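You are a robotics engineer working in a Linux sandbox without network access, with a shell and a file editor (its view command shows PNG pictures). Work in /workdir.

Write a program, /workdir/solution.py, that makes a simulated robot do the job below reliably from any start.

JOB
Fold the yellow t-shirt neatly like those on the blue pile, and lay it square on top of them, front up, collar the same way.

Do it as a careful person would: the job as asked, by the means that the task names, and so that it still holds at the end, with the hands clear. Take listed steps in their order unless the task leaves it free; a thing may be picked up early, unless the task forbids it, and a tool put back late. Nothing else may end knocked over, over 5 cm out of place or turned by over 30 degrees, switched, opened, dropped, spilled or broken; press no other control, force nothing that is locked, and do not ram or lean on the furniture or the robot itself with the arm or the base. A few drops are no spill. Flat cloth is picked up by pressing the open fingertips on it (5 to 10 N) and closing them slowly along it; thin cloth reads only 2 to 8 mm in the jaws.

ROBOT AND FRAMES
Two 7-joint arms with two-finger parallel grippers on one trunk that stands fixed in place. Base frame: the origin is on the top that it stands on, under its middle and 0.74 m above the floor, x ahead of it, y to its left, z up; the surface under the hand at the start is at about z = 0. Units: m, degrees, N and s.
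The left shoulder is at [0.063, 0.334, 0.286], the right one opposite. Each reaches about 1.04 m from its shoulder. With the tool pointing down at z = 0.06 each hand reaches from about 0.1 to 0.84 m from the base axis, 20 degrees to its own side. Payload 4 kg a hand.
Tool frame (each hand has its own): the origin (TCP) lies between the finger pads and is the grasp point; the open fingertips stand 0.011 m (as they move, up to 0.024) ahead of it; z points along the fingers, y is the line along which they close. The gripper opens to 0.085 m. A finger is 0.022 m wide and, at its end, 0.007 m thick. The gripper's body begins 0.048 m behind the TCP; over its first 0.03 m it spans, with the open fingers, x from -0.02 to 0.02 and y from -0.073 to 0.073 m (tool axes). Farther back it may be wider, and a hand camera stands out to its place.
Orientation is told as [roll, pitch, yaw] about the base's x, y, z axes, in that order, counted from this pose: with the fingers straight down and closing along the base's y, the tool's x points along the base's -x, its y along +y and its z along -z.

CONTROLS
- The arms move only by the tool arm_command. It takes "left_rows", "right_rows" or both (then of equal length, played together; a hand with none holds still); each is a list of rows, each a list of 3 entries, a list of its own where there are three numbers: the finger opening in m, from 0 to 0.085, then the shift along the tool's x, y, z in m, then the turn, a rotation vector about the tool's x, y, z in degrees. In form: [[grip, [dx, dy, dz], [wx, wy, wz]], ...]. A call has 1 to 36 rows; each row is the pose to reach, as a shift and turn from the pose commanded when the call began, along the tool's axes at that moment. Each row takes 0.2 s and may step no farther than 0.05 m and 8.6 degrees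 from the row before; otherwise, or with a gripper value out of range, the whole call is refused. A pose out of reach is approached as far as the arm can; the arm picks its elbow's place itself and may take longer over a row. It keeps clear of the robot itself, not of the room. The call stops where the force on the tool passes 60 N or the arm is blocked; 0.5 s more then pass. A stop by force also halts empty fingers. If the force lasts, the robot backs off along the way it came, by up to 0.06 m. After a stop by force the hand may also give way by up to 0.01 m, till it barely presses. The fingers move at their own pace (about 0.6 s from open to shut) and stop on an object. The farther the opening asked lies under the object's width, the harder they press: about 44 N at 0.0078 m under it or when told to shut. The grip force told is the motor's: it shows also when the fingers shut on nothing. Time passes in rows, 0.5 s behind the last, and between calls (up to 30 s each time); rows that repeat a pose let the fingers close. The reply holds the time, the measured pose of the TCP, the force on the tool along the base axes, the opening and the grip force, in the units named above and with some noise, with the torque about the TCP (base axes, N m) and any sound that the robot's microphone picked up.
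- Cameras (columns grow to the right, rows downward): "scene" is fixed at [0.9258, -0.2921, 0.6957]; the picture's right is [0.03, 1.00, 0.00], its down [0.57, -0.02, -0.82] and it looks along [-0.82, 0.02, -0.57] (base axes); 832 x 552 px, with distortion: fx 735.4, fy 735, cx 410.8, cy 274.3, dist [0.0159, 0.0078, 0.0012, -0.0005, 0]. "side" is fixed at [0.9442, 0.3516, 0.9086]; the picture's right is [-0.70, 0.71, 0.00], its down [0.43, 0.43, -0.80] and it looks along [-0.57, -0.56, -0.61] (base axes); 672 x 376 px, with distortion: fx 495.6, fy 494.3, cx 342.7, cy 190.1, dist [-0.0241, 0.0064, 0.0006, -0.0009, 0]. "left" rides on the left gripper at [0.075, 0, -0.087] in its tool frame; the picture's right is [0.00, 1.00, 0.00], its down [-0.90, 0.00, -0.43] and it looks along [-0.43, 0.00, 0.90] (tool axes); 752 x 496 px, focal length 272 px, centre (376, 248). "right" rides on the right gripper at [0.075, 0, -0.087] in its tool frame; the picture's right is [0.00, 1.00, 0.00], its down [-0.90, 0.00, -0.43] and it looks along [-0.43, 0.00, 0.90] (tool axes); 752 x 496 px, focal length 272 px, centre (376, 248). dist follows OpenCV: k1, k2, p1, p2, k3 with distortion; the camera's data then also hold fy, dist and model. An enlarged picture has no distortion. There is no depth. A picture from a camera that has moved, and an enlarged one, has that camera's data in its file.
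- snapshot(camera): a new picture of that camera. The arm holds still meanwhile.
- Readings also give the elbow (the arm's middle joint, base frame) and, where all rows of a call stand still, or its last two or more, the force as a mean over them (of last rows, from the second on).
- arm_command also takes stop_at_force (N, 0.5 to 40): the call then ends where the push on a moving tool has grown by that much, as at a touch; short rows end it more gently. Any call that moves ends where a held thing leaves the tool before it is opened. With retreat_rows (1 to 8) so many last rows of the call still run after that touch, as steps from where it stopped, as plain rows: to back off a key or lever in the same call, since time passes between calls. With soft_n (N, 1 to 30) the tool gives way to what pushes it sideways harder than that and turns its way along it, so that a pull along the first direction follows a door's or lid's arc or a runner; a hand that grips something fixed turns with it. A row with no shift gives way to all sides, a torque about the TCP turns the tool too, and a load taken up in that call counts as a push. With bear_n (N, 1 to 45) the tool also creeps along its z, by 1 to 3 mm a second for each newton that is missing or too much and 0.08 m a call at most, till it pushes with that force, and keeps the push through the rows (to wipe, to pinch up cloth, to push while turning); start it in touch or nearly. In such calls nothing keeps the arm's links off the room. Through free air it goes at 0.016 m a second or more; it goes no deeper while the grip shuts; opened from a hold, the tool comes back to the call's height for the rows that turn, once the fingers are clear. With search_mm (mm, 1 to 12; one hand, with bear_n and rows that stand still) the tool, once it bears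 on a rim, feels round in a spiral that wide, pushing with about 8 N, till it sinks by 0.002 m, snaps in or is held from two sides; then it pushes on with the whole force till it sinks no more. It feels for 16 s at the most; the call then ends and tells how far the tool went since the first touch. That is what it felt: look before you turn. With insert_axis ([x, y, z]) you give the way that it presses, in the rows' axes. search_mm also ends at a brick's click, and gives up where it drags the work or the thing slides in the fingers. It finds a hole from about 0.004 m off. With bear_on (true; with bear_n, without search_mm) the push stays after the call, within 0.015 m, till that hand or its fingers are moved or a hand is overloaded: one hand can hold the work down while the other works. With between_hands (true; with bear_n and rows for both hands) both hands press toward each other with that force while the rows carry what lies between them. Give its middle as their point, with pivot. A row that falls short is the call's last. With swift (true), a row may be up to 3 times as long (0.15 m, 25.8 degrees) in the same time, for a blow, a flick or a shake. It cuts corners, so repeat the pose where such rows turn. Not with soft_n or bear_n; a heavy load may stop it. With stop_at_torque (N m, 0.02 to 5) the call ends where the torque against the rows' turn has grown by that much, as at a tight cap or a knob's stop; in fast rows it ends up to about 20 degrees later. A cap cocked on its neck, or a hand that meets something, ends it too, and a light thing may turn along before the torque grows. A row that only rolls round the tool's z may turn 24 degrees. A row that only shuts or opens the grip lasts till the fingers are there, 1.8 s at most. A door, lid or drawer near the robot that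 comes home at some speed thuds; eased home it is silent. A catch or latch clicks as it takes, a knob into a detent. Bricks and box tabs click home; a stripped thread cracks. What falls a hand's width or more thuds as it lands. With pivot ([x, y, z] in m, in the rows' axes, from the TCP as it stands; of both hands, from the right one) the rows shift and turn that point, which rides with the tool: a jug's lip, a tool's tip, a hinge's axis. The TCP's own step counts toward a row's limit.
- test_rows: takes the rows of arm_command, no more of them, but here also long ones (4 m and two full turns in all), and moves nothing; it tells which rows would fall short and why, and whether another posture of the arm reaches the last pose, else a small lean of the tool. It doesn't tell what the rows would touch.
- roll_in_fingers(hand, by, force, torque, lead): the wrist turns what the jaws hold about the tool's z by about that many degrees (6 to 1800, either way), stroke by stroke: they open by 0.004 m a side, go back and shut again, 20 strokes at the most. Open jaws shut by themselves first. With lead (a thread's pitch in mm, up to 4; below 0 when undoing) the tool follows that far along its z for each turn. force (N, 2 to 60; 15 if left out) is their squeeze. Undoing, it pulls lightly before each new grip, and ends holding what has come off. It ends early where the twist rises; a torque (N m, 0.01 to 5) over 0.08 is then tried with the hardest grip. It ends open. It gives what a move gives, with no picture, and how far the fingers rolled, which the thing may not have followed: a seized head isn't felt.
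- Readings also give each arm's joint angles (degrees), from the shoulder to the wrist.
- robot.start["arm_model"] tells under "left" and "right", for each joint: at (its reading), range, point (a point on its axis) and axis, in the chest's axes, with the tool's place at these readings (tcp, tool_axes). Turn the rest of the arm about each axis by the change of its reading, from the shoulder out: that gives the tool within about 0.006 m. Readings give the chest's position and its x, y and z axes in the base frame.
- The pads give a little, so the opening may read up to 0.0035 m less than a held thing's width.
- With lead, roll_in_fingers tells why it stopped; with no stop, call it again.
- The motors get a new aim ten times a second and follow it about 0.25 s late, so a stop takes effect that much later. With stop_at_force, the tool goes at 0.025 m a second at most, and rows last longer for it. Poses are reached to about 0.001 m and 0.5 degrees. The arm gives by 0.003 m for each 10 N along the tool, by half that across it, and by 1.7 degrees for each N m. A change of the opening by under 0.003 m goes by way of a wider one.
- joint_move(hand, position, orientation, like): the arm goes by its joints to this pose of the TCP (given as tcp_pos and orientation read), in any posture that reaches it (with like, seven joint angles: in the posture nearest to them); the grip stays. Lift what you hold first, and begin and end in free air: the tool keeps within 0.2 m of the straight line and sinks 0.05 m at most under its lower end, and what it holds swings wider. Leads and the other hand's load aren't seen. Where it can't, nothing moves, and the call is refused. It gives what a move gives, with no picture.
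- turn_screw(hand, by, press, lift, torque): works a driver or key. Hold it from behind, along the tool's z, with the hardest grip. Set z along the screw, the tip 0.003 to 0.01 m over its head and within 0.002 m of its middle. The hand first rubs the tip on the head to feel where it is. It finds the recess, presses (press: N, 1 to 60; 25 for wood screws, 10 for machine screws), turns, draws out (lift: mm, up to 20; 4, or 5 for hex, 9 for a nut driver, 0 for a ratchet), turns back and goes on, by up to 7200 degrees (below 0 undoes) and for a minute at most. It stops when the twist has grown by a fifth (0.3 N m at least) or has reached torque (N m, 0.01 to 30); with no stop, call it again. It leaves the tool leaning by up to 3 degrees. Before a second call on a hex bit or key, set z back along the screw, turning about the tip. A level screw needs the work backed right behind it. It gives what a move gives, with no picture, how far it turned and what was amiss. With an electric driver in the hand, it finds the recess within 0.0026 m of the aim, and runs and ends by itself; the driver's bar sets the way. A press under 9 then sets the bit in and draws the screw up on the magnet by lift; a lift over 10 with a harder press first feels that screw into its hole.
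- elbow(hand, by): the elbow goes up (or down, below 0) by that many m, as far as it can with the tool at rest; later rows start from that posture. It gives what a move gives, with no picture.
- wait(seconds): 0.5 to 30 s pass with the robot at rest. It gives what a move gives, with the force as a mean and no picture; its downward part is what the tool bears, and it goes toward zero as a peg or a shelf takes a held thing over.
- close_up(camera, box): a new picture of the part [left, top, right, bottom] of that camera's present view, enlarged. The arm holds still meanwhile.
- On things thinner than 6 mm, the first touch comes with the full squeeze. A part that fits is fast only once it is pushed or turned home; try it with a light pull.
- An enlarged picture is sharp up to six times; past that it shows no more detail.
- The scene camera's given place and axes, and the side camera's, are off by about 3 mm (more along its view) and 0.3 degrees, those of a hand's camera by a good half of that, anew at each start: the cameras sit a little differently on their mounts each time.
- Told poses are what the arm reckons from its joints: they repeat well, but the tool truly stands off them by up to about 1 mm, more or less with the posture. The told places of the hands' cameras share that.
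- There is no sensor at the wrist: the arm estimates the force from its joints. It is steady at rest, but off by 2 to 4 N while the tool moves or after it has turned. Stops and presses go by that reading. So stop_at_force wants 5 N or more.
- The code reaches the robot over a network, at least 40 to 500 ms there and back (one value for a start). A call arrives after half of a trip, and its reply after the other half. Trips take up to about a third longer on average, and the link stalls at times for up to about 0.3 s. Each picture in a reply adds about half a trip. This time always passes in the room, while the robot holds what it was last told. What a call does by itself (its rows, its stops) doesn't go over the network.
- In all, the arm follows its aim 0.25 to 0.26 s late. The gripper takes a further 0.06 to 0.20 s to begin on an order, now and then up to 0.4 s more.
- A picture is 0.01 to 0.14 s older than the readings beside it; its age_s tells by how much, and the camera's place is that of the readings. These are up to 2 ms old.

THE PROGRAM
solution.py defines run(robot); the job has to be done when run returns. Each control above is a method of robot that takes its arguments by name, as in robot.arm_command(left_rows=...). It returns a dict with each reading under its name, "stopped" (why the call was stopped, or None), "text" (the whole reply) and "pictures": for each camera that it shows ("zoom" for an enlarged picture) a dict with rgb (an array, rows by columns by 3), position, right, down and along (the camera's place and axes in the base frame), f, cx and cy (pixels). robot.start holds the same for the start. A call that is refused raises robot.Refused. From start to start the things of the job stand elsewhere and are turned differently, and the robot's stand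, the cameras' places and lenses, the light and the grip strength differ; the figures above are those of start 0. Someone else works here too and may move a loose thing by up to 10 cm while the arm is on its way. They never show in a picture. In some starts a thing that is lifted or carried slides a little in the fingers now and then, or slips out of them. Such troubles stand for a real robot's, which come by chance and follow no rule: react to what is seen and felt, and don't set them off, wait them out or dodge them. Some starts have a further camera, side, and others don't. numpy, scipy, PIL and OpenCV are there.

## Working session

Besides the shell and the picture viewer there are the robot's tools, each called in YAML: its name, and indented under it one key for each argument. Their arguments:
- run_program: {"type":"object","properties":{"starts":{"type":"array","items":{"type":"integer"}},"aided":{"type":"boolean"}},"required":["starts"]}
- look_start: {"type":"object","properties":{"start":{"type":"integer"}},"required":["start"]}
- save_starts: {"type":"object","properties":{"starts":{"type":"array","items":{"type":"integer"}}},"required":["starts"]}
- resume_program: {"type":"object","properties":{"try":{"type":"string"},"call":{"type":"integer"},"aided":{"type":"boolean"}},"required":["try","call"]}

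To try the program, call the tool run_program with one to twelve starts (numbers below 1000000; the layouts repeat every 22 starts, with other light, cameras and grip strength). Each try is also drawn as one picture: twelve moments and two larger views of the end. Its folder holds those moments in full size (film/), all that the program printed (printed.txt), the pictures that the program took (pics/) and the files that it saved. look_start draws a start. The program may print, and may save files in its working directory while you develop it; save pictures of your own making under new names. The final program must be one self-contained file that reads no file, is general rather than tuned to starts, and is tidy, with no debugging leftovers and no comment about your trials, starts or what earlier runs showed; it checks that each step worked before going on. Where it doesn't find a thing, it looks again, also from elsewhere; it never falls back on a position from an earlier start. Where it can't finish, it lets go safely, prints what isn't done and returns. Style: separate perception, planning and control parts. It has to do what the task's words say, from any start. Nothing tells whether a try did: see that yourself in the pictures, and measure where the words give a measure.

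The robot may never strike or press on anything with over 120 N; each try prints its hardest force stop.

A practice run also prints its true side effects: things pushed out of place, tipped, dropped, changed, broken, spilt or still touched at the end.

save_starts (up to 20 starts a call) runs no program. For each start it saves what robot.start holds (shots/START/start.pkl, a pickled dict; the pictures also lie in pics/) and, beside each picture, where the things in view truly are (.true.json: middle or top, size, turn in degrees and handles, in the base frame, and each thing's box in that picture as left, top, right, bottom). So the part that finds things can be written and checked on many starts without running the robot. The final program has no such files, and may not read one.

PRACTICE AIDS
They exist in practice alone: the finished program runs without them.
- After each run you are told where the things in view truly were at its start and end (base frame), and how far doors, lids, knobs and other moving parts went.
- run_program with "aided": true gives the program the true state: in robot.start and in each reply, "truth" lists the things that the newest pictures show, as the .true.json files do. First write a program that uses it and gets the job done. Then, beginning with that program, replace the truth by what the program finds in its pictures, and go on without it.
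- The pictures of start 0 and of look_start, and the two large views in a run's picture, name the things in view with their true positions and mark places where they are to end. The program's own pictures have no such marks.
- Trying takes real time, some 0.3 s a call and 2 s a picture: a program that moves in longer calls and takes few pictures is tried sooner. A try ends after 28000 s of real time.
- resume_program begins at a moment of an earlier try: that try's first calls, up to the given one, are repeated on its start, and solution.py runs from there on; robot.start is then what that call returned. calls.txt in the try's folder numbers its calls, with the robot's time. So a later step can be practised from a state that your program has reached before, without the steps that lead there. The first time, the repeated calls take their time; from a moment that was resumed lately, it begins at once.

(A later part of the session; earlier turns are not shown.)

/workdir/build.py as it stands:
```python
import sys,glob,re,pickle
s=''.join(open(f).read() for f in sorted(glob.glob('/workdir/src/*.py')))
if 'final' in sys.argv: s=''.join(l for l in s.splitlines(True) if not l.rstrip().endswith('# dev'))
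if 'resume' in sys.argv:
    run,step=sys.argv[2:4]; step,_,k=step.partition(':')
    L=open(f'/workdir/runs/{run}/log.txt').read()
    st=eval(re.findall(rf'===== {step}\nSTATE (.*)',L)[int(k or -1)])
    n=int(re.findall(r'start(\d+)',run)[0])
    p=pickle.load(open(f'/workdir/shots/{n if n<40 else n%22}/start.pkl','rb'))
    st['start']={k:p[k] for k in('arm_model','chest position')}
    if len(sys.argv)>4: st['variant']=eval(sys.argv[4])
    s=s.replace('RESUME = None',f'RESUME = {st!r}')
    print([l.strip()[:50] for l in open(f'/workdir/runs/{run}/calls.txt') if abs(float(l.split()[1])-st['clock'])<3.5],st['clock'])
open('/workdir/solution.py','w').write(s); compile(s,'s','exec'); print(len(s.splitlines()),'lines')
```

```bash
cd /workdir; cat src/e_arms.py src/f_job.py
```

```text
# ---------------------------------------------------------------------------
# Control: the arms
# ---------------------------------------------------------------------------

class Setback(Exception):
    """A step did not work out."""


class Arms:
    """Moves the tools through poses and keeps track of where they are."""

    ROW_SHIFT, ROW_TURN, ROWS_PER_CALL = 0.048, 8.4, 36

    def __init__(self, robot):
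        self.robot = robot
        self.readings = robot.start
        chest = np.array(robot.start["chest position"])
        self.chains = {hand: Chain(robot.start["arm_model"][hand], chest) for hand in HANDS}
        self.poses = {hand: self.measured(hand, min(self.gap(hand), OPEN)) for hand in HANDS}

    def gap(self, hand):
        return self.readings[f"{hand}_finger_gap"]

    def holds(self, hand):
        return self.poses[hand].grip == SHUT and self.gap(hand) > 0.0002

    def measured(self, hand, grip):
        axes = Rotation.from_euler("xyz", self.readings[f"{hand}_orientation"], degrees=True).as_matrix() @ FINGERS_DOWN
        lean = unit(heading(axes[:, 2])) * np.degrees(np.arctan2(norm(axes[:2, 2]), -axes[2, 2]))
        pose = Pose(self.readings[f"{hand}_tcp_pos"], heading(-(tilt(lean).T @ axes)[:, 0]), grip, lean)
        chain, joints = self.chains[hand], self.readings[f"{hand}_joint angles"]
        return replace(pose, yaw=nearest_turn(pose.yaw, chain.bearing(pose) + 180 + joints[6] * chain.axes[0, 2]))

    def reachable(self, hand, pose):
        return self.chains[hand].leaned(pose) or pose

    def picture(self, hand):
        reply = self.robot.snapshot(camera=hand)
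        log("PIC", STAGE[0], hand)  # dev
        for t in reply.get("truth", []):  # dev
            if "yellow" in t["name"]: log("    truth", {k: v for k, v in t.items() if k not in ("name", "box")})  # dev
        return {**reply["pictures"][hand], "shut": hand in HANDS and self.poses[hand].grip == SHUT}

    def path(self, start, goal, step):
        """For each hand the poses, one a row, that lead from its start to its goal."""
        count = max(1, *(int(np.ceil(max(norm(goal[hand].position - start[hand].position) / step,
                                         abs(goal[hand].yaw - start[hand].yaw) / self.ROW_TURN))) for hand in start))
        while count < 150:
            path = {hand: [self.reachable(hand, start[hand].towards(goal[hand], row / count))
                           for row in range(1, count)] + [goal[hand]] for hand in start}
            if all(angle_between(a.axes, b.axes) <= self.ROW_TURN
                   for hand in start for a, b in zip([start[hand]] + path[hand], path[hand])):
                return path
            count += 1 + count // 8
        raise Setback("the arms cannot follow the way")

    def move(self, *legs, step=ROW_SHIFT):
        """Passes through the legs, each a pose for one hand or both."""
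        start = {hand: self.poses[hand] for hand in HANDS if any(hand in leg for leg in legs)}
        paths = {hand: [] for hand in start}
        for leg in legs:
            goal = {hand: self.reachable(hand, leg[hand]) if hand in leg else start[hand] for hand in start}
            for hand, poses in self.path(start, goal, step).items():
                paths[hand] += poses
            start = goal
        count = max(map(len, paths.values()))
        gaps = [hand_clearance(pair) for pair in zip(*(paths.get(hand, [self.poses[hand]] * count) for hand in HANDS))]
        if min(gaps) < 0.04: log("    clearance", min(gaps))  # dev
        if min(gaps) < min(0.004, hand_clearance(self.poses.values()) - 0.002):
            raise Setback("the hands would meet")
        for first in range(0, count, self.ROWS_PER_CALL):
            self.play({hand: poses[first:first + self.ROWS_PER_CALL] for hand, poses in paths.items()})

    def rows(self, hand, poses):
        origin, back = self.poses[hand].position, self.poses[hand].axes.T
        return [[float(np.clip(pose.grip, SHUT, OPEN)), (back @ (pose.position - origin)).tolist(),
                 Rotation.from_matrix(back @ pose.axes).as_rotvec(degrees=True).tolist()] for pose in poses]

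    def play(self, paths):
        try:
            self.readings = self.robot.arm_command(**{f"{hand}_rows": self.rows(hand, paths[hand]) for hand in paths})
        except self.robot.Refused as refusal:
            raise Setback(f"a move was refused ({refusal})") from refusal
        goals = {hand: poses[-1] for hand, poses in paths.items()}
        self.poses.update(goals); self.report("rows %d" % max(map(len, paths.values())))  # dev
        reached = {hand: self.measured(hand, goal.grip) for hand, goal in goals.items()}
        short = any(norm(reached[hand].position - goal.position) > 0.02 for hand, goal in goals.items())
        if self.readings["stopped"] or short or "out of reach" in self.readings["text"]:
            self.poses.update(reached)
            raise Setback(f"a move ended early ({self.readings['stopped'] or 'out of reach'})")
        self.poses.update(goals)

    def raise_elbows(self):
        """The elbows sag sideways over many moves; this brings them up again."""
        for hand in HANDS:
            if abs(self.readings[f"{hand}_joint angles"][2]) > 35:
                with suppress(self.robot.Refused):
                    self.readings = self.robot.elbow(hand=hand, by=0.15)
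                    self.report("elbow " + hand)  # dev

    def swing(self, hand, pose):
        """Brings an empty hand to the pose by way of its joints, with the elbow up."""
        pose = replace(self.reachable(hand, pose), grip=self.poses[hand].grip)
        orientation = Rotation.from_matrix(pose.axes @ FINGERS_DOWN).as_euler("xyz", degrees=True)
        try:
            self.readings = self.robot.joint_move(hand=hand, position=pose.position.tolist(),
                                                  orientation=orientation.tolist(),
                                                  like=self.chains[hand].posture(pose).tolist())
        except self.robot.Refused:
            log("swing refused", traceback.format_exc()[-300:])  # dev
            self.move({hand: pose})
        else:
            self.poses[hand] = self.measured(hand, pose.grip) if self.readings["stopped"] else pose
            self.report("swing")  # dev

    def report(self, tag):  # dev
        r = self.readings  # dev
        who = "/".join(f.name for f in traceback.extract_stack()[:-1] if f.filename == __file__ and f.name not in ("run", "play", "move"))  # dev
        log(f"[{who} {tag}] t={r['clock']:.1f} wall={time.time() - T0:.0f}" + (f" STOP={r['stopped']}" if r["stopped"] else ""))  # dev
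        for h in HANDS:  # dev
            log("   ", h[0], np.array(r[h + "_tcp_pos"]), "yaw %.0f" % self.poses[h].yaw, np.round(self.poses[h].lean), "F", r[h + "_ft_force"], "gap", r[h + "_finger_gap"], r[h + "_grasp_force"], "q", np.round(r[h + "_joint angles"]).astype(int), "err %.4f" % norm(self.poses[h].position - r[h + "_tcp_pos"]))  # dev
        extra = [l for l in r["text"].split("\n") if l and not l.startswith(("left_", "right_", "chest", "clock")) and "joints allow" not in l]  # dev
        if extra: log("    NOTE", extra)  # dev


# ---------------------------------------------------------------------------
# Control: the job
# ---------------------------------------------------------------------------

class Missed(Setback):
    """A step failed before it disturbed the shirt, so it can simply be tried again."""


class Job:
    def __init__(self, robot):
        self.arms = Arms(robot)
        self.chains = self.arms.chains
        self.start_pictures = [robot.start["pictures"][hand] for hand in HANDS if hand in robot.start["pictures"]]
        self.edge = self.pile = self.place = self.expected = None
        self.turns = self.layings = 0

    # Looking

    def view(self, hand, target, height):
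        """A picture of the table round the target, taken with the other hand out of the way unless it holds on."""
        other = RIGHT if hand == LEFT else LEFT
        leg = {hand: view_pose(self.chains[hand], target, height)}
        if self.arms.poses[other].grip != SHUT:
            y = max(target[1] + 0.35, 0.1) if other == LEFT else min(target[1] - 0.35, -0.3)
            leg[other] = Pose([0.36, y, 0.33], 180, OPEN)
        self.arms.move(leg)
        return self.arms.picture(hand)

    def cloth_in(self, picture, level=CLOTH_LEVEL):
        cloth = Cloth(TopView(picture, level), self.edge)
        if not cloth.found:
            raise Setback("the shirt is not where it should be")
        return cloth

    def look(self, hand, target, height, level=CLOTH_LEVEL):
        """The shirt near the target; a second look is taken if the first one does not show all of it."""
        cloth = self.cloth_in(self.view(hand, target, height), level)
        if not cloth.whole and norm(cloth.centre - target) > 0.03:
            cloth = self.cloth_in(self.view(hand, cloth.centre, max(height, 0.42)), level)
        return cloth

    def survey(self):
        """Finds the table's edge and measures the pile."""
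        self.arms.swing(LEFT, Pose([0.36, 0.2, 0.38], 180, OPEN, (-5, 0)))
        self.arms.swing(RIGHT, Pose([0.36, -0.3, 0.42], 180, OPEN, (-3, 0)))
        edges, pile = [], None
        for picture in self.look_round():
            edges += filter(None, [find_table_edge(picture)])
            pile = find_pile(picture, 0.04) or pile
            if pile and len(edges) > 2:
                break
        if not (pile and edges):
            raise Missed("the pile or the table's edge is not to be seen")
        pair = [self.view(LEFT, pile.centre + (0, y), 0.3) for y in (-0.08, 0.08)]
        pile = find_pile(pair[0], pile.height) or pile
        height = surface_level(pair, pile.centre) + FACE_DROP
        self.edge, self.pile = np.median(edges), find_pile(pair[1], height) or replace(pile, height=height)
        log("edge", edges, "pile", self.pile)  # dev
        self.place = Workplace(self.edge, self.pile, self.chains[RIGHT].shoulder)
        return self.take_sleeve

    def look_round(self):
        yield from self.start_pictures
        yield from map(self.arms.picture, HANDS)
        for hand, target in ((LEFT, (0.3, 0.0)), (LEFT, (0.3, 0.45)), (LEFT, (0.5, 0.2)), (RIGHT, (0.4, -0.6))):
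            yield self.view(hand, target, 0.42)

    def locate_pile(self):
        for shift in ((0, 0), (0, 0.12), (0.08, -0.1), (-0.08, 0)):
            pile = find_pile(self.view(LEFT, self.pile.centre + shift, 0.38), self.pile.height)
            if pile and pile.length * pile.width > 0.85 * self.pile.length * self.pile.width:
                self.pile = pile
                log("pile", pile)  # dev
                return True
        return False

    def find_shirt(self):
        for hand, target in ((RIGHT, self.place.middle), (RIGHT, (0.3, -0.65)), (LEFT, self.pile.centre)):
            cloth = Cloth(TopView(self.view(hand, target, 0.42)), self.edge)
            if cloth.found:
                return self.look(RIGHT, cloth.centre, 0.28 if cloth.area < 0.05 else 0.42)
        raise Missed("the shirt is not to be seen")

    # Gripping

    def pinch(self, cloth, pinches):
        """Takes hold of the cloth, after a last look whether it still lies as it did."""
        if not all(pinches.values()):
            raise Setback("the place to grip is out of reach")
        log("pinch", pinches)  # dev
        above = {hand: pinch.pose(0.1, pinch.opening) for hand, pinch in pinches.items()}
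        apart = {hand: pose.shifted([0, 0.07 if hand == LEFT else -0.07, 0.05]) for hand, pose in above.items()}
        self.arms.move(*([apart, above] if len(pinches) == 2 else [above]))
        hand, pinch = list(pinches.items())[-1]
        if not cloth.unmoved_at(pinch.point, TopView(self.arms.picture(hand), cloth.view.level)):
            raise Missed("the shirt has moved")
        self.arms.move(*(dict(zip(pinches, poses)) for poses in zip(*(pinch.approach() for pinch in pinches.values()))))
        if not all(map(self.arms.holds, pinches)):
            self.release(pinches)
            raise Missed("the fingers shut on nothing")

    def carry(self, *legs, **options):
        self.arms.move(*legs, **options)
        if any(self.arms.poses[hand].grip == SHUT and not self.arms.holds(hand) for hand in HANDS):
            raise Setback("the shirt slipped out of the fingers")

    def release(self, hands, away=(0, 0)):
        opened = {hand: replace(self.arms.poses[hand], grip=AJAR) for hand in hands}
        self.arms.move(opened, *({hand: pose.shifted(at(away, z)) for hand, pose in opened.items()} for z in (0.02, 0.11)))

    def shifted_hands(self, shift):
        return {hand: self.arms.poses[hand].shifted(shift) for hand in HANDS}

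    def between_hands(self):
        return np.mean([self.arms.poses[hand].fingertips[:2] for hand in HANDS], axis=0)

    def let_go(self):
        """Lays down whatever is held and takes both hands up and clear."""
        holding = {hand: self.arms.poses[hand] for hand in HANDS if self.arms.holds(hand)}
        if holding:
            with suppress(Setback):
                self.arms.move(*self.place.set_down(holding))
        shut = [hand for hand in HANDS if self.arms.poses[hand].grip == SHUT]
        if shut:
            with suppress(Setback):
                self.release(shut)
        for hand, y in ((LEFT, 0.3), (RIGHT, -0.3)):
            with suppress(Setback):
                self.arms.swing(hand, Pose([0.38, y, 0.36], 180))

    # The steps; each returns the one that is to follow.

    def take_sleeve(self):
        """Draws the shirt out along the table by one sleeve."""
        cloth = self.find_shirt()
        pinch = first_hold(self.chains[RIGHT], cloth, self.edge, self.pile)
        self.pinch(cloth, {RIGHT: pinch})
        self.locate_pile()
        self.place = Workplace(self.edge, self.pile, self.chains[RIGHT].shoulder)
        self.arms.raise_elbows()
        aside = Pose([0.36, self.place.end + 0.28, 0.33], 180, OPEN)
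        self.carry({RIGHT: pinch.pose(0.18, SHUT), LEFT: aside}, *self.place.draw_out())
        return self.spread

    def spread(self):
        """Takes the other sleeve too and lays the body out flat."""
        cloth = self.cloth_in(self.view(LEFT, self.place.middle + (0, 0.15), 0.25))
        held = self.arms.poses[RIGHT].position[:2]
        cuff = find_far_cuff(cloth, held)
        log("far cuff", cuff)  # dev
        if norm(cuff.tip - held) < 0.28:
            raise Setback("the shirt has not come apart")
        self.pinch(cloth, {LEFT: plan_pinch(self.chains[LEFT], cuff_point(cuff), cuff.out, 170)})
        self.carry(*self.place.spread_by_sleeves(min(norm(cuff.tip - held), 0.42)))
        self.release([RIGHT])
        return self.take_hem

    def take_hem(self):
        """Takes the hem corner under the held sleeve."""
        cloth = self.cloth_in(self.view(RIGHT, self.place.middle + (0.08, 0), 0.28))
        hem = find_hem(cloth, unit(0))
        log("hem", hem)  # dev
        if not hem or norm(hem[1].corner - self.arms.poses[LEFT].position[:2]) < 0.13:
            raise Setback("the hem does not lie straight")
        self.pinch(cloth, {RIGHT: plan_pinch(self.chains[RIGHT], hem[1].point(*HEM_HOLD), hem[1].out, 180)})
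        self.carry(self.place.gather())
        self.turns = 0
        return self.turn_over

    def turn_over(self):
        """Lays the shirt on its other face and draws it in until the far sleeve is on the table."""
        goal = self.place.far_side
        self.turns += 1
        self.arms.raise_elbows()
        self.carry(*self.place.lay_face_down())
        for pulls_left in (3, 2, 1, 0):
            hem_part, collar_part = (self.cloth_in(self.arms.picture(hand)) for hand in (RIGHT, LEFT))
            side, creased = self.far_side(hem_part, collar_part)
            overhang = (side.point(HALF_BODY, 0.3) - goal.corner) @ goal.out
            log("drag", overhang)  # dev
            if overhang < 0.008 or not pulls_left:
                break
            self.carry(self.shifted_hands(min(overhang, 0.06) * np.array([-0.5, 0, 0.9])))
        if FAULT == "flip" and self.turns == 1: creased = 1  # dev
        if hem_part.front_shows or collar_part.front_shows or creased > 0.012:
            self.carry(*self.place.set_down(self.arms.poses))
            self.release(HANDS)
            return self.take_far_side
        self.carry(*self.place.near_fold(side), step=0.035)
        self.release(HANDS, 0.015 * side.out)
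        return self.take_far_side

    def far_side(self, hem_part, collar_part):
        """The far side of the spread shirt, and the length that it loses in creases."""
        side = find_side(hem_part, self.place.far_side.up)
        log("side", side, "want", self.place.far_side.corner)  # dev
        if not side:
            raise Setback("the shirt does not lie flat")
        log("   true", true_to_collar(collar_part, side), len(hem_part.motif), len(collar_part.motif))  # dev
        return true_to_collar(collar_part, side)

    def take_far_side(self):
        """Folds the far side in if the first fold is right; if not, lifts the shirt by that side to lay it anew."""
        cloth = self.look(RIGHT, self.place.far_side.point(0.07, LENGTH / 2), 0.42)
        side, creased = self.far_side(cloth, cloth)
        cuff = find_sleeve(cloth, side)
        if not cuff:
            raise Setback("the far sleeve does not lie spread out")
        middles = [side.point(0, up) for up in np.linspace(0.04, 0.34, 7)]
        near_half = np.array([norm(cloth.rim(middle, -side.out) - middle) for middle in middles])
        log("cuff", cuff, cuff and side.coordinates(cuff.tip), "half widths", near_half)  # dev
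        right = not cloth.front_shows and creased < 0.015 and np.abs(near_half - self.place.width / 2).max() < 0.02
        if not right and self.turns > 5:
            raise Setback("the first fold does not come out straight")
        pinches = side_hold(self.chains, side, cuff, self.edge)
        self.pinch(cloth, pinches)
        if not right:
            self.carry(self.shifted_hands([0, 0, 0.25]))
            return self.turn_over
        self.carry(*self.place.far_fold(side, pinches, near_half.mean()), step=0.035)
        self.expected = self.between_hands() + (-0.03, 0.03)
        self.release(HANDS, (-0.015, 0))
        return self.fold_in_half

    def fold_in_half(self):
        """Lays the chest over the hem, which brings the front up."""
        cloth = self.look(RIGHT, self.expected, 0.33, 0.008)
        strip = fitted_box(cloth, unit(90))
        log("strip", strip, strip.beyond(cloth.outline))  # dev
        if (abs(strip.width - self.place.width) > 0.022 or abs(strip.length - LENGTH) > 0.025
                or strip.beyond(cloth.outline)[2:].max() > 0.02):
            raise Setback("the sides are not folded to the pile's width")
        hold = EndHold(strip, cloth, 0.018, 0.05)
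        self.pinch(cloth, hold.pinches)
        self.carry(*half_fold_legs(hold, self.pile.length, self.place.half_fold_y), step=0.04)
        self.expected = self.between_hands() + 0.07 * strip.up
        self.release(HANDS)
        self.layings = 0
        return self.pick_up

    def pick_up(self):
        """Takes the folded shirt from the table to the pile."""
        if not self.locate_pile():
            raise Missed("the pile is not to be seen")
        cloth = self.look(RIGHT, self.expected, 0.28, 0.012)
        box = fitted_box(cloth, unit(-90))
        log("bundle", box, box.beyond(cloth.outline))  # dev
        fault = folding_fault(cloth, box, self.pile, slack=0.012)
        if fault:
            raise Setback(fault)
        return self.lay_on_pile(cloth, box)

    def lay_on_pile(self, cloth, box):
        hold = EndHold(replace(box, up=-box.up), cloth, 0.008, 0.04)
        self.pinch(cloth, hold.pinches)
        self.carry(*approach_legs(hold, self.pile), step=0.035)
        self.pile = track_pile(self.arms.picture(RIGHT), self.pile)
        self.carry(approach_legs(hold, self.pile)[-1], *laying_legs(hold, self.pile), step=0.03)
        self.release(HANDS)
        self.layings += 1
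        return self.check

    def check(self):
        """Measures the shirt on the pile, and lays it again if it is not square on it."""
        cloth = self.look(LEFT, self.pile.centre - (0.06, 0), 0.36, self.pile.height + 0.012)
        box = replace(fitted_box(cloth, self.pile.up), height=self.pile.height)
        log("result", self.pile.beyond(cloth.outline), box, box.beyond(cloth.outline), cloth.front_shows)  # dev
        self.arms.picture("scene")  # dev
        fault = folding_fault(cloth, box, self.pile)
        off = np.abs(self.pile.beyond(cloth.outline)).max()
        if FAULT == "relay" and self.layings == 1: off = 1  # dev
        if self.layings < 3 and (fault or off > 0.02) and not folding_fault(cloth, box, self.pile, slack=0.012):
            return self.lay_on_pile(cloth, box)
        if fault or off > SIZE_TOLERANCE:
            raise Setback(fault or "it does not lie square on the pile")
        return None

    def work(self):
        """Takes the steps in turn. A miss is tried again at once; after a worse setback the folding begins anew."""
        step, misses, restarts = self.survey, 0, 0
        if RESUME: step = getattr(self, RESUME["step"])  # dev
        while step:
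            log("=====", step.__name__); STAGE[0] = step.__name__  # dev
            if self.pile: log("STATE", repr(dict(step=step.__name__, clock=self.arms.readings["clock"], edge=float(self.edge), pile=[np.array(v).tolist() for v in vars(self.pile).values()], expected=np.array(self.expected).tolist(), poses={h: [np.array(v).tolist() for v in vars(p).values()] for h, p in self.arms.poses.items()})))  # dev
            if self.arms.readings["clock"] > GIVE_UP and step.__name__ in ("take_sleeve", "turn_over"): return print("GAVE UP")  # dev
            try:
                step, misses = step(), 0
            except Setback as setback:
                print(f"Setback in {step.__name__}: {setback}.")
                log(f"Setback in {step.__name__}: {setback}.")  # dev
                misses += 1
                if isinstance(setback, Missed) and misses < 3:
                    continue
                self.let_go()
                if not self.place or restarts == 8:
                    print(f"Not done: the shirt does not lie neatly folded on the pile; {setback}.")
                    return
                step, misses, restarts = self.take_sleeve, 0, restarts + 1
        print("Done: the shirt lies folded on the pile.")


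def run(robot):
    if RESUME: robot.start.update(RESUME["start"]); robot.start.setdefault("pictures", {})  # dev
    job = Job(robot)
    global VARIANT, FAULT  # dev
    FAULT = [None, 'flip', 'relay'][int(np.random.default_rng().integers(3))]  # dev
    k = int(np.random.default_rng().integers(8))  # dev
    VARIANT = (k % 2, [(0.012, 0.055), (0.008, 0.04)][k // 2 % 2], (175, 150)[k // 4 % 2])  # dev
    if RESUME:  # dev
        job.edge, job.expected = RESUME["edge"], np.array(RESUME["expected"])  # dev
        job.pile = Box(*(np.array(v) if isinstance(v, list) else v for v in RESUME["pile"]))  # dev
        job.place = Workplace(job.edge, job.pile, job.chains[RIGHT].shoulder)  # dev
        job.arms.poses = {h: Pose(*p) for h, p in RESUME["poses"].items()}  # dev
        VARIANT = RESUME.get("variant") or VARIANT  # dev
    log("variant", VARIANT[0], FAULT)  # dev
    try: return job.work()  # dev
    except Exception: log(traceback.format_exc()); print("CRASH"); return  # dev
    job.work()
```

```bash
cd /workdir; python3 build.py; cat dev/st.py dev/ed.py; ls runs | tail -20
```

```text
1309 lines
"""stage pictures: st(run) -> list of (stage, cam, file)"""
import sys,re,glob,json; sys.path.insert(0,'/workdir/dev'); sys.path.insert(0,'/workdir')
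from ov import *
def st(run):
    calls=[l.split() for l in open(f'runs/{run}/calls.txt')]
    times=[float(c[1]) for c in calls if c[3]=='snapshot']
    files=[f for f in sorted(glob.glob(f'runs/{run}/pics/*.png')) if '/000_' not in f]
    L=open(f'runs/{run}/log.txt').read()
    m=re.findall(r'PIC (\w+)',L)
    if not m:
        marks=[(float(t),s) for s,t in re.findall(r'\[(\w+)[^\]]*\] t=([\d.]+)',L)]
        m=[[s for t0,s in marks if t0<=t][-1] for t in times]
    return [(s,f.split('_')[-1][:-4],f) for s,f in zip(m,files)]
def get(run,stage,cam,i=0):
    f=[f for s,c,f in st(run) if s==stage and c==cam]
    return f[i] if -len(f)<=i<len(f) else None
def runs(n): return sorted([d.split('/')[-1] for d in glob.glob(f'runs/{n:03d}_*')],key=lambda d:int(re.findall(r'\d+',d)[1]))
def show(n,items,box,cols,w,out='dev/m.png',only=None):
    ims=[];lab=[]
    for r in runs(n):
        if only and int(re.findall(r'\d+',r)[1]) not in only: continue
        for it in items:
            f=get(r,*it)
            if f: ims.append(ov(f,*box,res=(box[3]-box[2])/w) if box and it[1] in('left','right') else cv2.imread(f)); lab.append(r[9:]+' '+f.split('/')[-1][:5])
    mont(ims,cols,w,out,lab)
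def sub(f,a,b):
    s=open(f).read(); assert s.count(a)==1,(f,a,s.count(a)); open(f,'w').write(s.replace(a,b))
def cut(f,a,b,new):
    s=open(f).read(); i=s.index(a); j=s.index(b,i) if b else len(s); open(f,'w').write(s[:i]+new+s[j:])
A,B,C,D,E,F=['/workdir/src/'+n for n in 'a_head.py b_see.py c_kin.py d_plan.py e_arms.py f_job.py'.split()]
012_start72
012_start73
012_start75
012_start77
012_start82
012_start83
012_start84
012_start86
013_start66
013_start67
013_start68
013_start69
013_start70
013_start71
013_start72
013_start73
013_start77
013_start82
013_start83
013_start86
```

run_program:
  starts: [92,94,99,104,105,108,91,95,88,89,93,98]
  aided: true

```text
start 92: the program ran to its end; ended at 152 s after 80 calls; force stops 0; side effects: none; picture: runs/014_start92/film.png
truly, at the start (base frame, m): yellow t-shirt middle [0.26, -0.254, 0.035], its own corners (two of the hem, then the upper outer ends) [[0.305, -0.243, 0.003], [0.263, -0.241, 0.001], [0.205, -0.188, 0.001], [0.292, -0.353, 0.001]], the middle of its top edge [0.209, -0.275, 0.007], 21% lying open; folded blue t-shirt middle [0.239, 0.075, 0.031], turned 91.0 degrees; folded blue t-shirt middle [0.24, 0.083, 0.01], turned 89.0 degrees
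truly, at the end (base frame, m): yellow t-shirt middle [0.245, 0.074, 0.053], its own corners (two of the hem, then the upper outer ends) [[0.166, 0.045, 0.053], [0.165, 0.128, 0.046], [0.148, 0.082, 0.05], [0.202, -0.026, 0.047]], the middle of its top edge [0.142, 0.045, 0.032], 29% lying open; folded blue t-shirt middle [0.26, 0.075, 0.031], turned 93.0 degrees; folded blue t-shirt middle [0.258, 0.082, 0.01], turned 90.0 degrees
Done: the shirt lies folded on the pile.

start 94: the program ran to its end; ended at 135 s after 63 calls; force stops 0; side effects: none; picture: runs/014_start94/film.png
truly, at the start (base frame, m): yellow t-shirt middle [0.261, -0.32, 0.035], its own corners (two of the hem, then the upper outer ends) [[0.305, -0.334, 0.003], [0.27, -0.311, 0.001], [0.248, -0.236, 0.001], [0.238, -0.422, 0.001]], the middle of its top edge [0.206, -0.312, 0.007], 21% lying open; folded blue t-shirt middle [0.339, 0.025, 0.031], turned 91.0 degrees; folded blue t-shirt middle [0.34, 0.033, 0.01], turned 89.0 degrees
truly, at the end (base frame, m): yellow t-shirt middle [0.35, 0.014, 0.055], its own corners (two of the hem, then the upper outer ends) [[0.267, -0.026, 0.052], [0.261, 0.042, 0.047], [0.328, -0.036, 0.06], [0.3, 0.015, 0.046]], the middle of its top edge [0.245, -0.002, 0.043], 27% lying open; folded blue t-shirt middle [0.342, 0.025, 0.031], turned 92.0 degrees; folded blue t-shirt middle [0.343, 0.033, 0.01], turned 90.0 degrees
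Done: the shirt lies folded on the pile.

start 99: the program ran to its end; ended at 162 s after 73 calls; force stops 0; side effects: none; picture: runs/014_start99/film.png
truly, at the start (base frame, m): yellow t-shirt middle [0.321, -0.395, 0.035], its own corners (two of the hem, then the upper outer ends) [[0.368, -0.396, 0.003], [0.328, -0.383, 0.001], [0.285, -0.317, 0.001], [0.327, -0.499, 0.001]], the middle of its top edge [0.267, -0.402, 0.007], 21% lying open; folded blue t-shirt middle [0.339, 0.025, 0.031], turned 91.0 degrees; folded blue t-shirt middle [0.34, 0.033, 0.01], turned 89.0 degrees
truly, at the end (base frame, m): yellow t-shirt middle [0.347, 0.025, 0.053], its own corners (two of the hem, then the upper outer ends) [[0.247, -0.009, 0.052], [0.243, 0.053, 0.055], [0.315, -0.036, 0.062], [0.284, 0.049, 0.05]], the middle of its top edge [0.243, 0.036, 0.052], 26% lying open; folded blue t-shirt middle [0.355, 0.026, 0.031], turned 91.0 degrees; folded blue t-shirt middle [0.351, 0.035, 0.01], turned 88.0 degrees
Done: the shirt lies folded on the pile.

start 104: the program ran to its end; ended at 158 s after 87 calls; force stops 0; side effects: te shirt is still touched; picture: runs/014_start104/film.png
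truly, at the start (base frame, m): yellow t-shirt middle [0.286, -0.278, 0.035], its own corners (two of the hem, then the upper outer ends) [[0.331, -0.268, 0.003], [0.29, -0.265, 0.001], [0.233, -0.211, 0.001], [0.316, -0.378, 0.001]], the middle of its top edge [0.234, -0.298, 0.007], 21% lying open; folded blue t-shirt middle [0.239, 0.125, 0.031], turned 91.0 degrees; folded blue t-shirt middle [0.24, 0.133, 0.01], turned 89.0 degrees
truly, at the end (base frame, m): yellow t-shirt middle [0.328, -0.315, 0.098], its own corners (two of the hem, then the upper outer ends) [[0.219, -0.498, 0.002], [0.307, -0.497, 0.254], [0.428, -0.177, 0.254], [0.284, -0.191, 0.024]], the middle of its top edge [0.364, -0.158, 0.032], 30% lying open; folded blue t-shirt middle [0.239, 0.125, 0.031], turned 91.0 degrees
GAVE UP

start 105: the program ran to its end; ended at 159 s after 66 calls; force stops 0; side effects: none; picture: runs/014_start105/film.png
truly, at the start (base frame, m): yellow t-shirt middle [0.248, -0.251, 0.035], its own corners (two of the hem, then the upper outer ends) [[0.293, -0.239, 0.003], [0.251, -0.238, 0.001], [0.192, -0.186, 0.001], [0.281, -0.35, 0.001]], the middle of its top edge [0.197, -0.272, 0.007], 21% lying open; folded blue t-shirt middle [0.239, 0.175, 0.031], turned 91.0 degrees
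truly, at the end (base frame, m): yellow t-shirt middle [0.174, -0.123, 0.021], its own corners (two of the hem, then the upper outer ends) [[0.18, -0.088, 0.022], [0.168, -0.059, 0.044], [0.167, -0.017, 0.019], [0.122, -0.352, 0.01]], the middle of its top edge [0.167, -0.105, 0.026], 31% lying open; folded blue t-shirt middle [0.239, 0.175, 0.031], turned 91.0 degrees; folded blue t-shirt middle [0.24, 0.183, 0.01], turned 89.0 degrees
Setback in take_hem: the shirt is not where it should be.
Setback in take_sleeve: a move ended early (out of reach).
Setback in take_sleeve: a move ended early (out of reach).
Setback in take_sleeve: a move ended early (out of reach).
Setback in take_sleeve: a move ended early (out of reach).
Setback in take_sleeve: a move ended early (out of reach).
GAVE UP

start 108: the program ran to its end; ended at 231 s after 124 calls; force stops 0; side effects: none; picture: runs/014_start108/film.png
truly, at the start (base frame, m): yellow t-shirt middle [0.308, -0.371, 0.035], its own corners (two of the hem, then the upper outer ends) [[0.354, -0.373, 0.003], [0.315, -0.36, 0.001], [0.275, -0.292, 0.001], [0.31, -0.475, 0.001]], the middle of its top edge [0.253, -0.376, 0.007], 21% lying open; folded blue t-shirt middle [0.289, 0.025, 0.031], turned 91.0 degrees; folded blue t-shirt middle [0.29, 0.033, 0.01], turned 89.0 degrees
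truly, at the end (base frame, m): yellow t-shirt middle [0.317, 0.028, 0.053], its own corners (two of the hem, then the upper outer ends) [[0.213, -0.016, 0.051], [0.208, 0.067, 0.057], [0.234, 0.049, 0.052], [0.288, -0.019, 0.051]], the middle of its top edge [0.222, 0.014, 0.059], 29% lying open; folded blue t-shirt middle [0.314, 0.028, 0.031], turned 90.0 degrees; folded blue t-shirt middle [0.314, 0.037, 0.01], turned 88.0 degrees
Done: the shirt lies folded on the pile.

start 91: the program ran to its end; ended at 176 s after 73 calls; force stops 0; side effects: none; picture: runs/014_start91/film.png
truly, at the start (base frame, m): yellow t-shirt middle [0.292, -0.099, 0.035], its own corners (two of the hem, then the upper outer ends) [[0.334, -0.079, 0.003], [0.293, -0.086, 0.001], [0.225, -0.046, 0.001], [0.344, -0.19, 0.001]], the middle of its top edge [0.246, -0.13, 0.007], 21% lying open; folded blue t-shirt middle [0.289, 0.275, 0.031], turned 91.0 degrees
truly, at the end (base frame, m): yellow t-shirt middle [0.299, 0.273, 0.054], its own corners (two of the hem, then the upper outer ends) [[0.202, 0.239, 0.051], [0.194, 0.28, 0.055], [0.293, 0.263, 0.055], [0.258, 0.252, 0.049]], the middle of its top edge [0.198, 0.285, 0.058], 27% lying open; folded blue t-shirt middle [0.297, 0.277, 0.031], turned 90.0 degrees; folded blue t-shirt middle [0.298, 0.286, 0.01], turned 88.0 degrees
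Done: the shirt lies folded on the pile.

start 95: the program ran to its end; ended at 134 s after 72 calls; force stops 0; side effects: none; picture: runs/014_start95/film.png
truly, at the start (base frame, m): yellow t-shirt middle [0.324, -0.065, 0.035], its own corners (two of the hem, then the upper outer ends) [[0.368, -0.052, 0.003], [0.327, -0.052, 0.001], [0.267, 0.0, 0.001], [0.358, -0.163, 0.001]], the middle of its top edge [0.273, -0.087, 0.007], 21% lying open; folded blue t-shirt middle [0.339, 0.325, 0.031], turned 91.0 degrees; folded blue t-shirt middle [0.34, 0.334, 0.01], turned 89.0 degrees
truly, at the end (base frame, m): yellow t-shirt middle [0.344, 0.323, 0.052], its own corners (two of the hem, then the upper outer ends) [[0.269, 0.305, 0.051], [0.267, 0.36, 0.048], [0.257, 0.324, 0.05], [0.277, 0.262, 0.052]], the middle of its top edge [0.231, 0.302, 0.041], 30% lying open; folded blue t-shirt middle [0.345, 0.325, 0.031], turned 92.0 degrees; folded blue t-shirt middle [0.345, 0.333, 0.01], turned 89.0 degrees
Done: the shirt lies folded on the pile.

start 88: the program ran to its end; ended at 181 s after 75 calls; force stops 0; side effects: none; picture: runs/014_start88/film.png
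truly, at the start (base frame, m): yellow t-shirt middle [0.286, -0.251, 0.035], its own corners (two of the hem, then the upper outer ends) [[0.33, -0.236, 0.003], [0.288, -0.239, 0.001], [0.225, -0.191, 0.001], [0.328, -0.347, 0.001]], the middle of its top edge [0.237, -0.277, 0.007], 21% lying open; folded blue t-shirt middle [0.339, 0.125, 0.031], turned 91.0 degrees; folded blue t-shirt middle [0.34, 0.134, 0.01], turned 89.0 degrees
truly, at the end (base frame, m): yellow t-shirt middle [0.269, -0.228, 0.011], its own corners (two of the hem, then the upper outer ends) [[0.333, -0.206, 0.018], [0.268, -0.026, 0.001], [0.424, -0.119, 0.005], [0.236, -0.481, 0.001]], the middle of its top edge [0.33, -0.357, 0.002], 50% lying open; folded blue t-shirt middle [0.339, 0.125, 0.031], turned 91.0 degrees; folded blue t-shirt middle [0.34, 0.134, 0.01], turned 89.0 degrees
Setback in fold_in_half: the shirt slipped out of the fingers.
Setback in take_hem: the hem does not lie straight.
GAVE UP

start 89: the program ran to its end; ended at 129 s after 63 calls; force stops 0; side effects: none; picture: runs/014_start89/film.png
truly, at the start (base frame, m): yellow t-shirt middle [0.3, -0.295, 0.035], its own corners (two of the hem, then the upper outer ends) [[0.346, -0.299, 0.003], [0.307, -0.284, 0.001], [0.269, -0.216, 0.001], [0.299, -0.4, 0.001]], the middle of its top edge [0.245, -0.299, 0.007], 21% lying open; folded blue t-shirt middle [0.289, 0.125, 0.031], turned 91.0 degrees; folded blue t-shirt middle [0.29, 0.133, 0.01], turned 89.0 degrees
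truly, at the end (base frame, m): yellow t-shirt middle [0.296, 0.124, 0.054], its own corners (two of the hem, then the upper outer ends) [[0.21, 0.091, 0.051], [0.195, 0.154, 0.048], [0.229, 0.095, 0.055], [0.305, 0.028, 0.044]], the middle of its top edge [0.193, 0.101, 0.048], 28% lying open; folded blue t-shirt middle [0.295, 0.125, 0.031], turned 91.0 degrees; folded blue t-shirt middle [0.294, 0.134, 0.01], turned 88.0 degrees
Done: the shirt lies folded on the pile.

start 93: the program ran to its end; ended at 184 s after 87 calls; force stops 0; side effects: none; picture: runs/014_start93/film.png
truly, at the start (base frame, m): yellow t-shirt middle [0.334, -0.189, 0.035], its own corners (two of the hem, then the upper outer ends) [[0.378, -0.202, 0.003], [0.343, -0.18, 0.001], [0.32, -0.105, 0.001], [0.312, -0.291, 0.001]], the middle of its top edge [0.279, -0.181, 0.007], 20% lying open
truly, at the end (base frame, m): yellow t-shirt middle [0.351, 0.226, 0.054], its own corners (two of the hem, then the upper outer ends) [[0.255, 0.2, 0.053], [0.246, 0.246, 0.048], [0.312, 0.176, 0.06], [0.36, 0.19, 0.05]], the middle of its top edge [0.247, 0.212, 0.058], 25% lying open; folded blue t-shirt middle [0.345, 0.225, 0.031], turned 92.0 degrees; folded blue t-shirt middle [0.346, 0.233, 0.01], turned 89.0 degrees
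Done: the shirt lies folded on the pile.

start 98: the program ran to its end; ended at 219 s after 85 calls; force stops 0; side effects: none; picture: runs/014_start98/film.png
truly, at the start (base frame, m): yellow t-shirt middle [0.323, -0.243, 0.035], its own corners (two of the hem, then the upper outer ends) [[0.369, -0.249, 0.003], [0.331, -0.233, 0.001], [0.296, -0.162, 0.001], [0.317, -0.348, 0.001]], the middle of its top edge [0.268, -0.244, 0.007], 21% lying open; folded blue t-shirt middle [0.289, 0.175, 0.031], turned 91.0 degrees; folded blue t-shirt middle [0.29, 0.183, 0.01], turned 89.0 degrees
truly, at the end (base frame, m): yellow t-shirt middle [0.294, 0.174, 0.053], its own corners (two of the hem, then the upper outer ends) [[0.202, 0.142, 0.052], [0.197, 0.199, 0.048], [0.222, 0.153, 0.056], [0.26, 0.156, 0.049]], the middle of its top edge [0.188, 0.162, 0.045], 28% lying open; folded blue t-shirt middle [0.298, 0.175, 0.031], turned 92.0 degrees; folded blue t-shirt middle [0.297, 0.183, 0.01], turned 89.0 degrees
Done: the shirt lies folded on the pile.
```

```bash
cd /workdir; for r in runs/014_*; do echo "## $r"; grep -E "^(variant|=====|Setback|result|strip|bundle|track)" $r/log.txt | sed 's/===== //' | cut -c1-210 | tr '\n' '|' | sed 's/array//g; s/Box(centre=//g; s/np.float64//g' | sed -E 's/([0-9]\.[0-9]{3})[0-9]+/\1/g' | cut -c1-1200; echo; done
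```

```text
## runs/014_start104
variant 0 flip|survey|take_sleeve|spread|take_hem|turn_over|take_far_side|turn_over|take_far_side|turn_over|take_far_side|turn_over|take_far_side|turn_over|

## runs/014_start105
variant 1 relay|survey|take_sleeve|spread|take_hem|Setback in take_hem: the shirt is not where it should be.|take_sleeve|Setback in take_sleeve: a move ended early (out of reach).|take_sleeve|Setback in take_sleeve: a move ended early (out of reach).|take_sleeve|Setback in take_sleeve: a move ended early (out of reach).|take_sleeve|Setback in take_sleeve: a move ended early (out of reach).|take_sleeve|Setback in take_sleeve: a move ended early (out of reach).|take_sleeve|

## runs/014_start108
variant 1 flip|survey|take_sleeve|spread|take_hem|turn_over|take_far_side|turn_over|take_far_side|turn_over|take_far_side|fold_in_half|strip ([ 0.329, -0.368]), up=([-0.009,  1.   ]), length=0.428, width=0.171, height=0.0) [0.007 0.007 0.    0.   ]|pick_up|bundle ([ 0.321, -0.25 ]), up=([ 0.099, -0.995]), length=0.216, width=0.179, height=0.0) [0.008 0.001 0.001 0.002]|track ([0.301, 0.029]), up=([-0.999, -0.042]), length=0.215, width=0.184, height=0.0) [0.003 0.002]|check|result [-0.004 -0.01   0.01   0.022] ([0.291, 0.031]), up=([-1.   , -0.007]), length=0.206, width=0.200, height=0.037) [0.009 0.003 0.01  0.011] Tr|track ([0.307, 0.032]), up=([-0.999, -0.038]), length=0.225, width=0.185, height=0.0) [0.014 0.004]|check|result [-0.002 -0.01   0.022  0.012] ([0.289, 0.025]), up=([-0.997, -0.08 ]), length=0.208, width=0.208, height=0.037) [0.005 0.001 0.009 0.009] T|track ([0.317, 0.032]), up=([-1.,  0.]), length=0.222, width=0.184, height=0.0) [0.022 0.005]|check|result [-0.008 -0.008  0.019  0.011] ([0.314, 0.029]), up=([-1.   , -0.022]), length=0.210, width=0.208, height=0.037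) [0.002 0.    0.005 0.006] T|

## runs/014_start88
variant 1 relay|survey|take_sleeve|spread|take_hem|turn_over|take_far_side|fold_in_half|strip ([ 0.327, -0.278]), up=([-0.041,  0.999]), length=0.420, width=0.172, height=0.0) [0.007 0.003 0.003 0.001]|Setback in fold_in_half: the shirt slipped out of the fingers.|take_sleeve|spread|take_hem|Setback in take_hem: the hem does not lie straight.|take_sleeve|

## runs/014_start89
variant 1 None|survey|take_sleeve|spread|take_hem|turn_over|take_far_side|fold_in_half|strip ([ 0.327, -0.288]), up=([-0.013,  1.   ]), length=0.419, width=0.175, height=0.0) [0.012 0.005 0.001 0.002]|pick_up|bundle ([ 0.308, -0.134]), up=([ 0.124, -0.992]), length=0.191, width=0.182, height=0.0) [0.008 0.002 0.009 0.003]|track ([0.289, 0.126]), up=([-0.999, -0.046]), length=0.219, width=0.178, height=0.0) [-0.01  -0.003]|check|result [-0.    -0.005  0.011  0.   ] ([0.297, 0.129]), up=([-0.998, -0.059]), length=0.208, width=0.189, height=0.043) [0.011 0.001 0.011 0.002] Tru|

## runs/014_start91
variant 0 relay|survey|take_sleeve|spread|take_hem|turn_over|take_far_side|fold_in_half|strip ([ 0.325, -0.292]), up=([-0.035,  0.999]), length=0.414, width=0.171, height=0.0) [0.012 0.008 0.008 0.002]|pick_up|bundle ([ 0.325, -0.106]), up=([ 0.001, -1.   ]), length=0.214, width=0.192, height=0.0) [0.009 0.    0.    0.003]|track ([0.288, 0.278]), up=([-0.999, -0.043]), length=0.217, width=0.178, height=0.0) [-0.014  0.003]|check|result [-0.01  -0.004  0.004  0.004] ([0.301, 0.274]), up=([-1.   ,  0.006]), length=0.212, width=0.194, height=0.042) [ 0.006 -0.001  0.003  0.003|track ([0.294, 0.28 ]), up=([-0.999, -0.034]), length=0.219, width=0.178, height=0.0) [-0.008  0.005]|check|result [-0.01  -0.008  0.004  0.012] ([0.299, 0.279]), up=([-1.   , -0.009]),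 length=0.208, width=0.196, height=0.042) [ 0.005 -0.001  0.006  0.005|

## runs/014_start92
variant 0 relay|survey|take_sleeve|spread|take_hem|turn_over|take_far_side|fold_in_half|strip ([ 0.297, -0.3  ]), up=([-0.032,  0.999]), length=0.422, width=0.172, height=0.0) [0.011 0.003 0.002 0.002]|pick_up|bundle ([ 0.289, -0.186]), up=([ 0.118, -0.993]), length=0.216, width=0.171, height=0.0) [0.013 0.001 0.02  0.009]|track ([0.247, 0.083]), up=([-0.999, -0.049]), length=0.221, width=0.182, height=0.0) [-0.     0.006]|check|result [ 0.004 -0.007  0.019  0.006] ([0.239, 0.075]), up=([-0.999, -0.042]), length=0.220, width=0.200, height=0.037) [0.006 0.001 0.011 0.005] T|track ([0.26 , 0.083]), up=([-0.997, -0.08 ]), length=0.224, width=0.183, height=0.0) [0.014 0.006]|check|result [-0.002 -0.004  0.015  0.015] ([0.247, 0.078]), up=([-1.   , -0.024]), length=0.212, width=0.202, height=0.037) [0.012 0.001 0.01  0.009] T|

## runs/014_start93
variant 1 flip|survey|take_sleeve|spread|take_hem|turn_over|take_far_side|turn_over|take_far_side|turn_over|take_far_side|fold_in_half|strip ([ 0.327, -0.29 ]), up=([-0.016,  1.   ]), length=0.421, width=0.169, height=0.0) [ 0.007  0.005 -0.     0.002]|pick_up|bundle ([ 0.318, -0.122]), up=([ 0.105, -0.994]), length=0.210, width=0.171, height=0.0) [ 0.013 -0.     0.002  0.004]|track ([0.34 , 0.231]), up=([-0.999, -0.042]), length=0.220, width=0.180, height=0.0) [-0.008 -0.   ]|check|result [-0.003 -0.005 -0.002 -0.003] ([0.348, 0.231]), up=([-0.998, -0.068]), length=0.208, width=0.179, height=0.040) [ 0.011 -0.     0.002  0.001|

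## runs/014_start94
variant 0 None|survey|take_sleeve|spread|take_hem|turn_over|take_far_side|fold_in_half|strip ([ 0.328, -0.355]), up=([-0.018,  1.   ]), length=0.417, width=0.165, height=0.0) [0.006 0.009 0.001 0.002]|pick_up|bundle ([ 0.322, -0.248]), up=([-0.002, -1.   ]), length=0.218, width=0.167, height=0.0) [0.011 0.001 0.003 0.002]|track ([0.341, 0.029]), up=([-0.999, -0.042]), length=0.218, width=0.180, height=0.0) [-0.007  0.006]|check|result [ 0.003  0.005  0.018 -0.013] ([0.35 , 0.014]), up=([-0.995, -0.099]), length=0.214, width=0.180, height=0.040) [ 0.013 -0.     0.007  0.007]|

## runs/014_start95
variant 0 None|survey|take_sleeve|spread|take_hem|turn_over|take_far_side|fold_in_half|strip ([ 0.329, -0.297]), up=([-0.015,  1.   ]), length=0.421, width=0.172, height=0.0) [0.009 0.005 0.    0.002]|pick_up|bundle ([ 0.323, -0.125]), up=([ 0.065, -0.998]), length=0.228, width=0.174, height=0.0) [0.01  0.001 0.005 0.001]|track ([0.342, 0.329]), up=([-0.999, -0.04 ]), length=0.220, width=0.180, height=0.0) [-0.005  0.003]|check|result [ 0.003 -0.006  0.009  0.016] ([0.344, 0.325]), up=([-1.   ,  0.026]), length=0.217, width=0.196, height=0.040) [0.011 0.002 0.009 0.011] Tr|

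## runs/014_start98
variant 1 flip|survey|take_sleeve|spread|take_hem|turn_over|take_far_side|turn_over|take_far_side|turn_over|take_far_side|fold_in_half|strip ([ 0.325, -0.292]), up=([-0.018,  1.   ]), length=0.418, width=0.171, height=0.0) [0.009 0.01  0.004 0.002]|pick_up|bundle ([ 0.324, -0.119]), up=([ 0.029, -1.   ]), length=0.212, width=0.177, height=0.0) [ 0.009 -0.    -0.     0.003]|track ([0.292, 0.177]), up=([-0.999, -0.042]), length=0.220, width=0.180, height=0.0) [-0.003  0.002]|check|result [ 0.001 -0.006  0.013  0.008] ([0.293, 0.173]), up=([-0.999, -0.041]), length=0.211, width=0.195, height=0.040) [0.008 0.    0.006 0.008] Tr|

## runs/014_start99
variant 1 relay|survey|take_sleeve|spread|take_hem|turn_over|take_far_side|fold_in_half|strip ([ 0.331, -0.35 ]), up=([0.009, 1.   ]), length=0.416, width=0.168, height=0.0) [0.01  0.009 0.004 0.   ]|pick_up|bundle ([ 0.329, -0.246]), up=([-0.002, -1.   ]), length=0.214, width=0.172, height=0.0) [ 0.004 -0.002 -0.001  0.003]|track ([0.341, 0.027]), up=([-0.999, -0.042]), length=0.218, width=0.180, height=0.0) [-0.006  0.   ]|check|result [-0.004 -0.007  0.002 -0.005] ([0.344, 0.026]), up=([-0.998, -0.061]), length=0.212, width=0.175, height=0.039) [0.006 0.    0.006 0.004] Tr|track ([0.346, 0.028]), up=([-0.999, -0.042]), length=0.221, width=0.179, height=0.0) [0.001 0.001]|check|result [-0.006 -0.005  0.012 -0.002] ([0.345, 0.026]), up=([-0.996, -0.088]), length=0.209, width=0.183, height=0.039) [0.007 0.005 0.011 0.006] Tru|
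```

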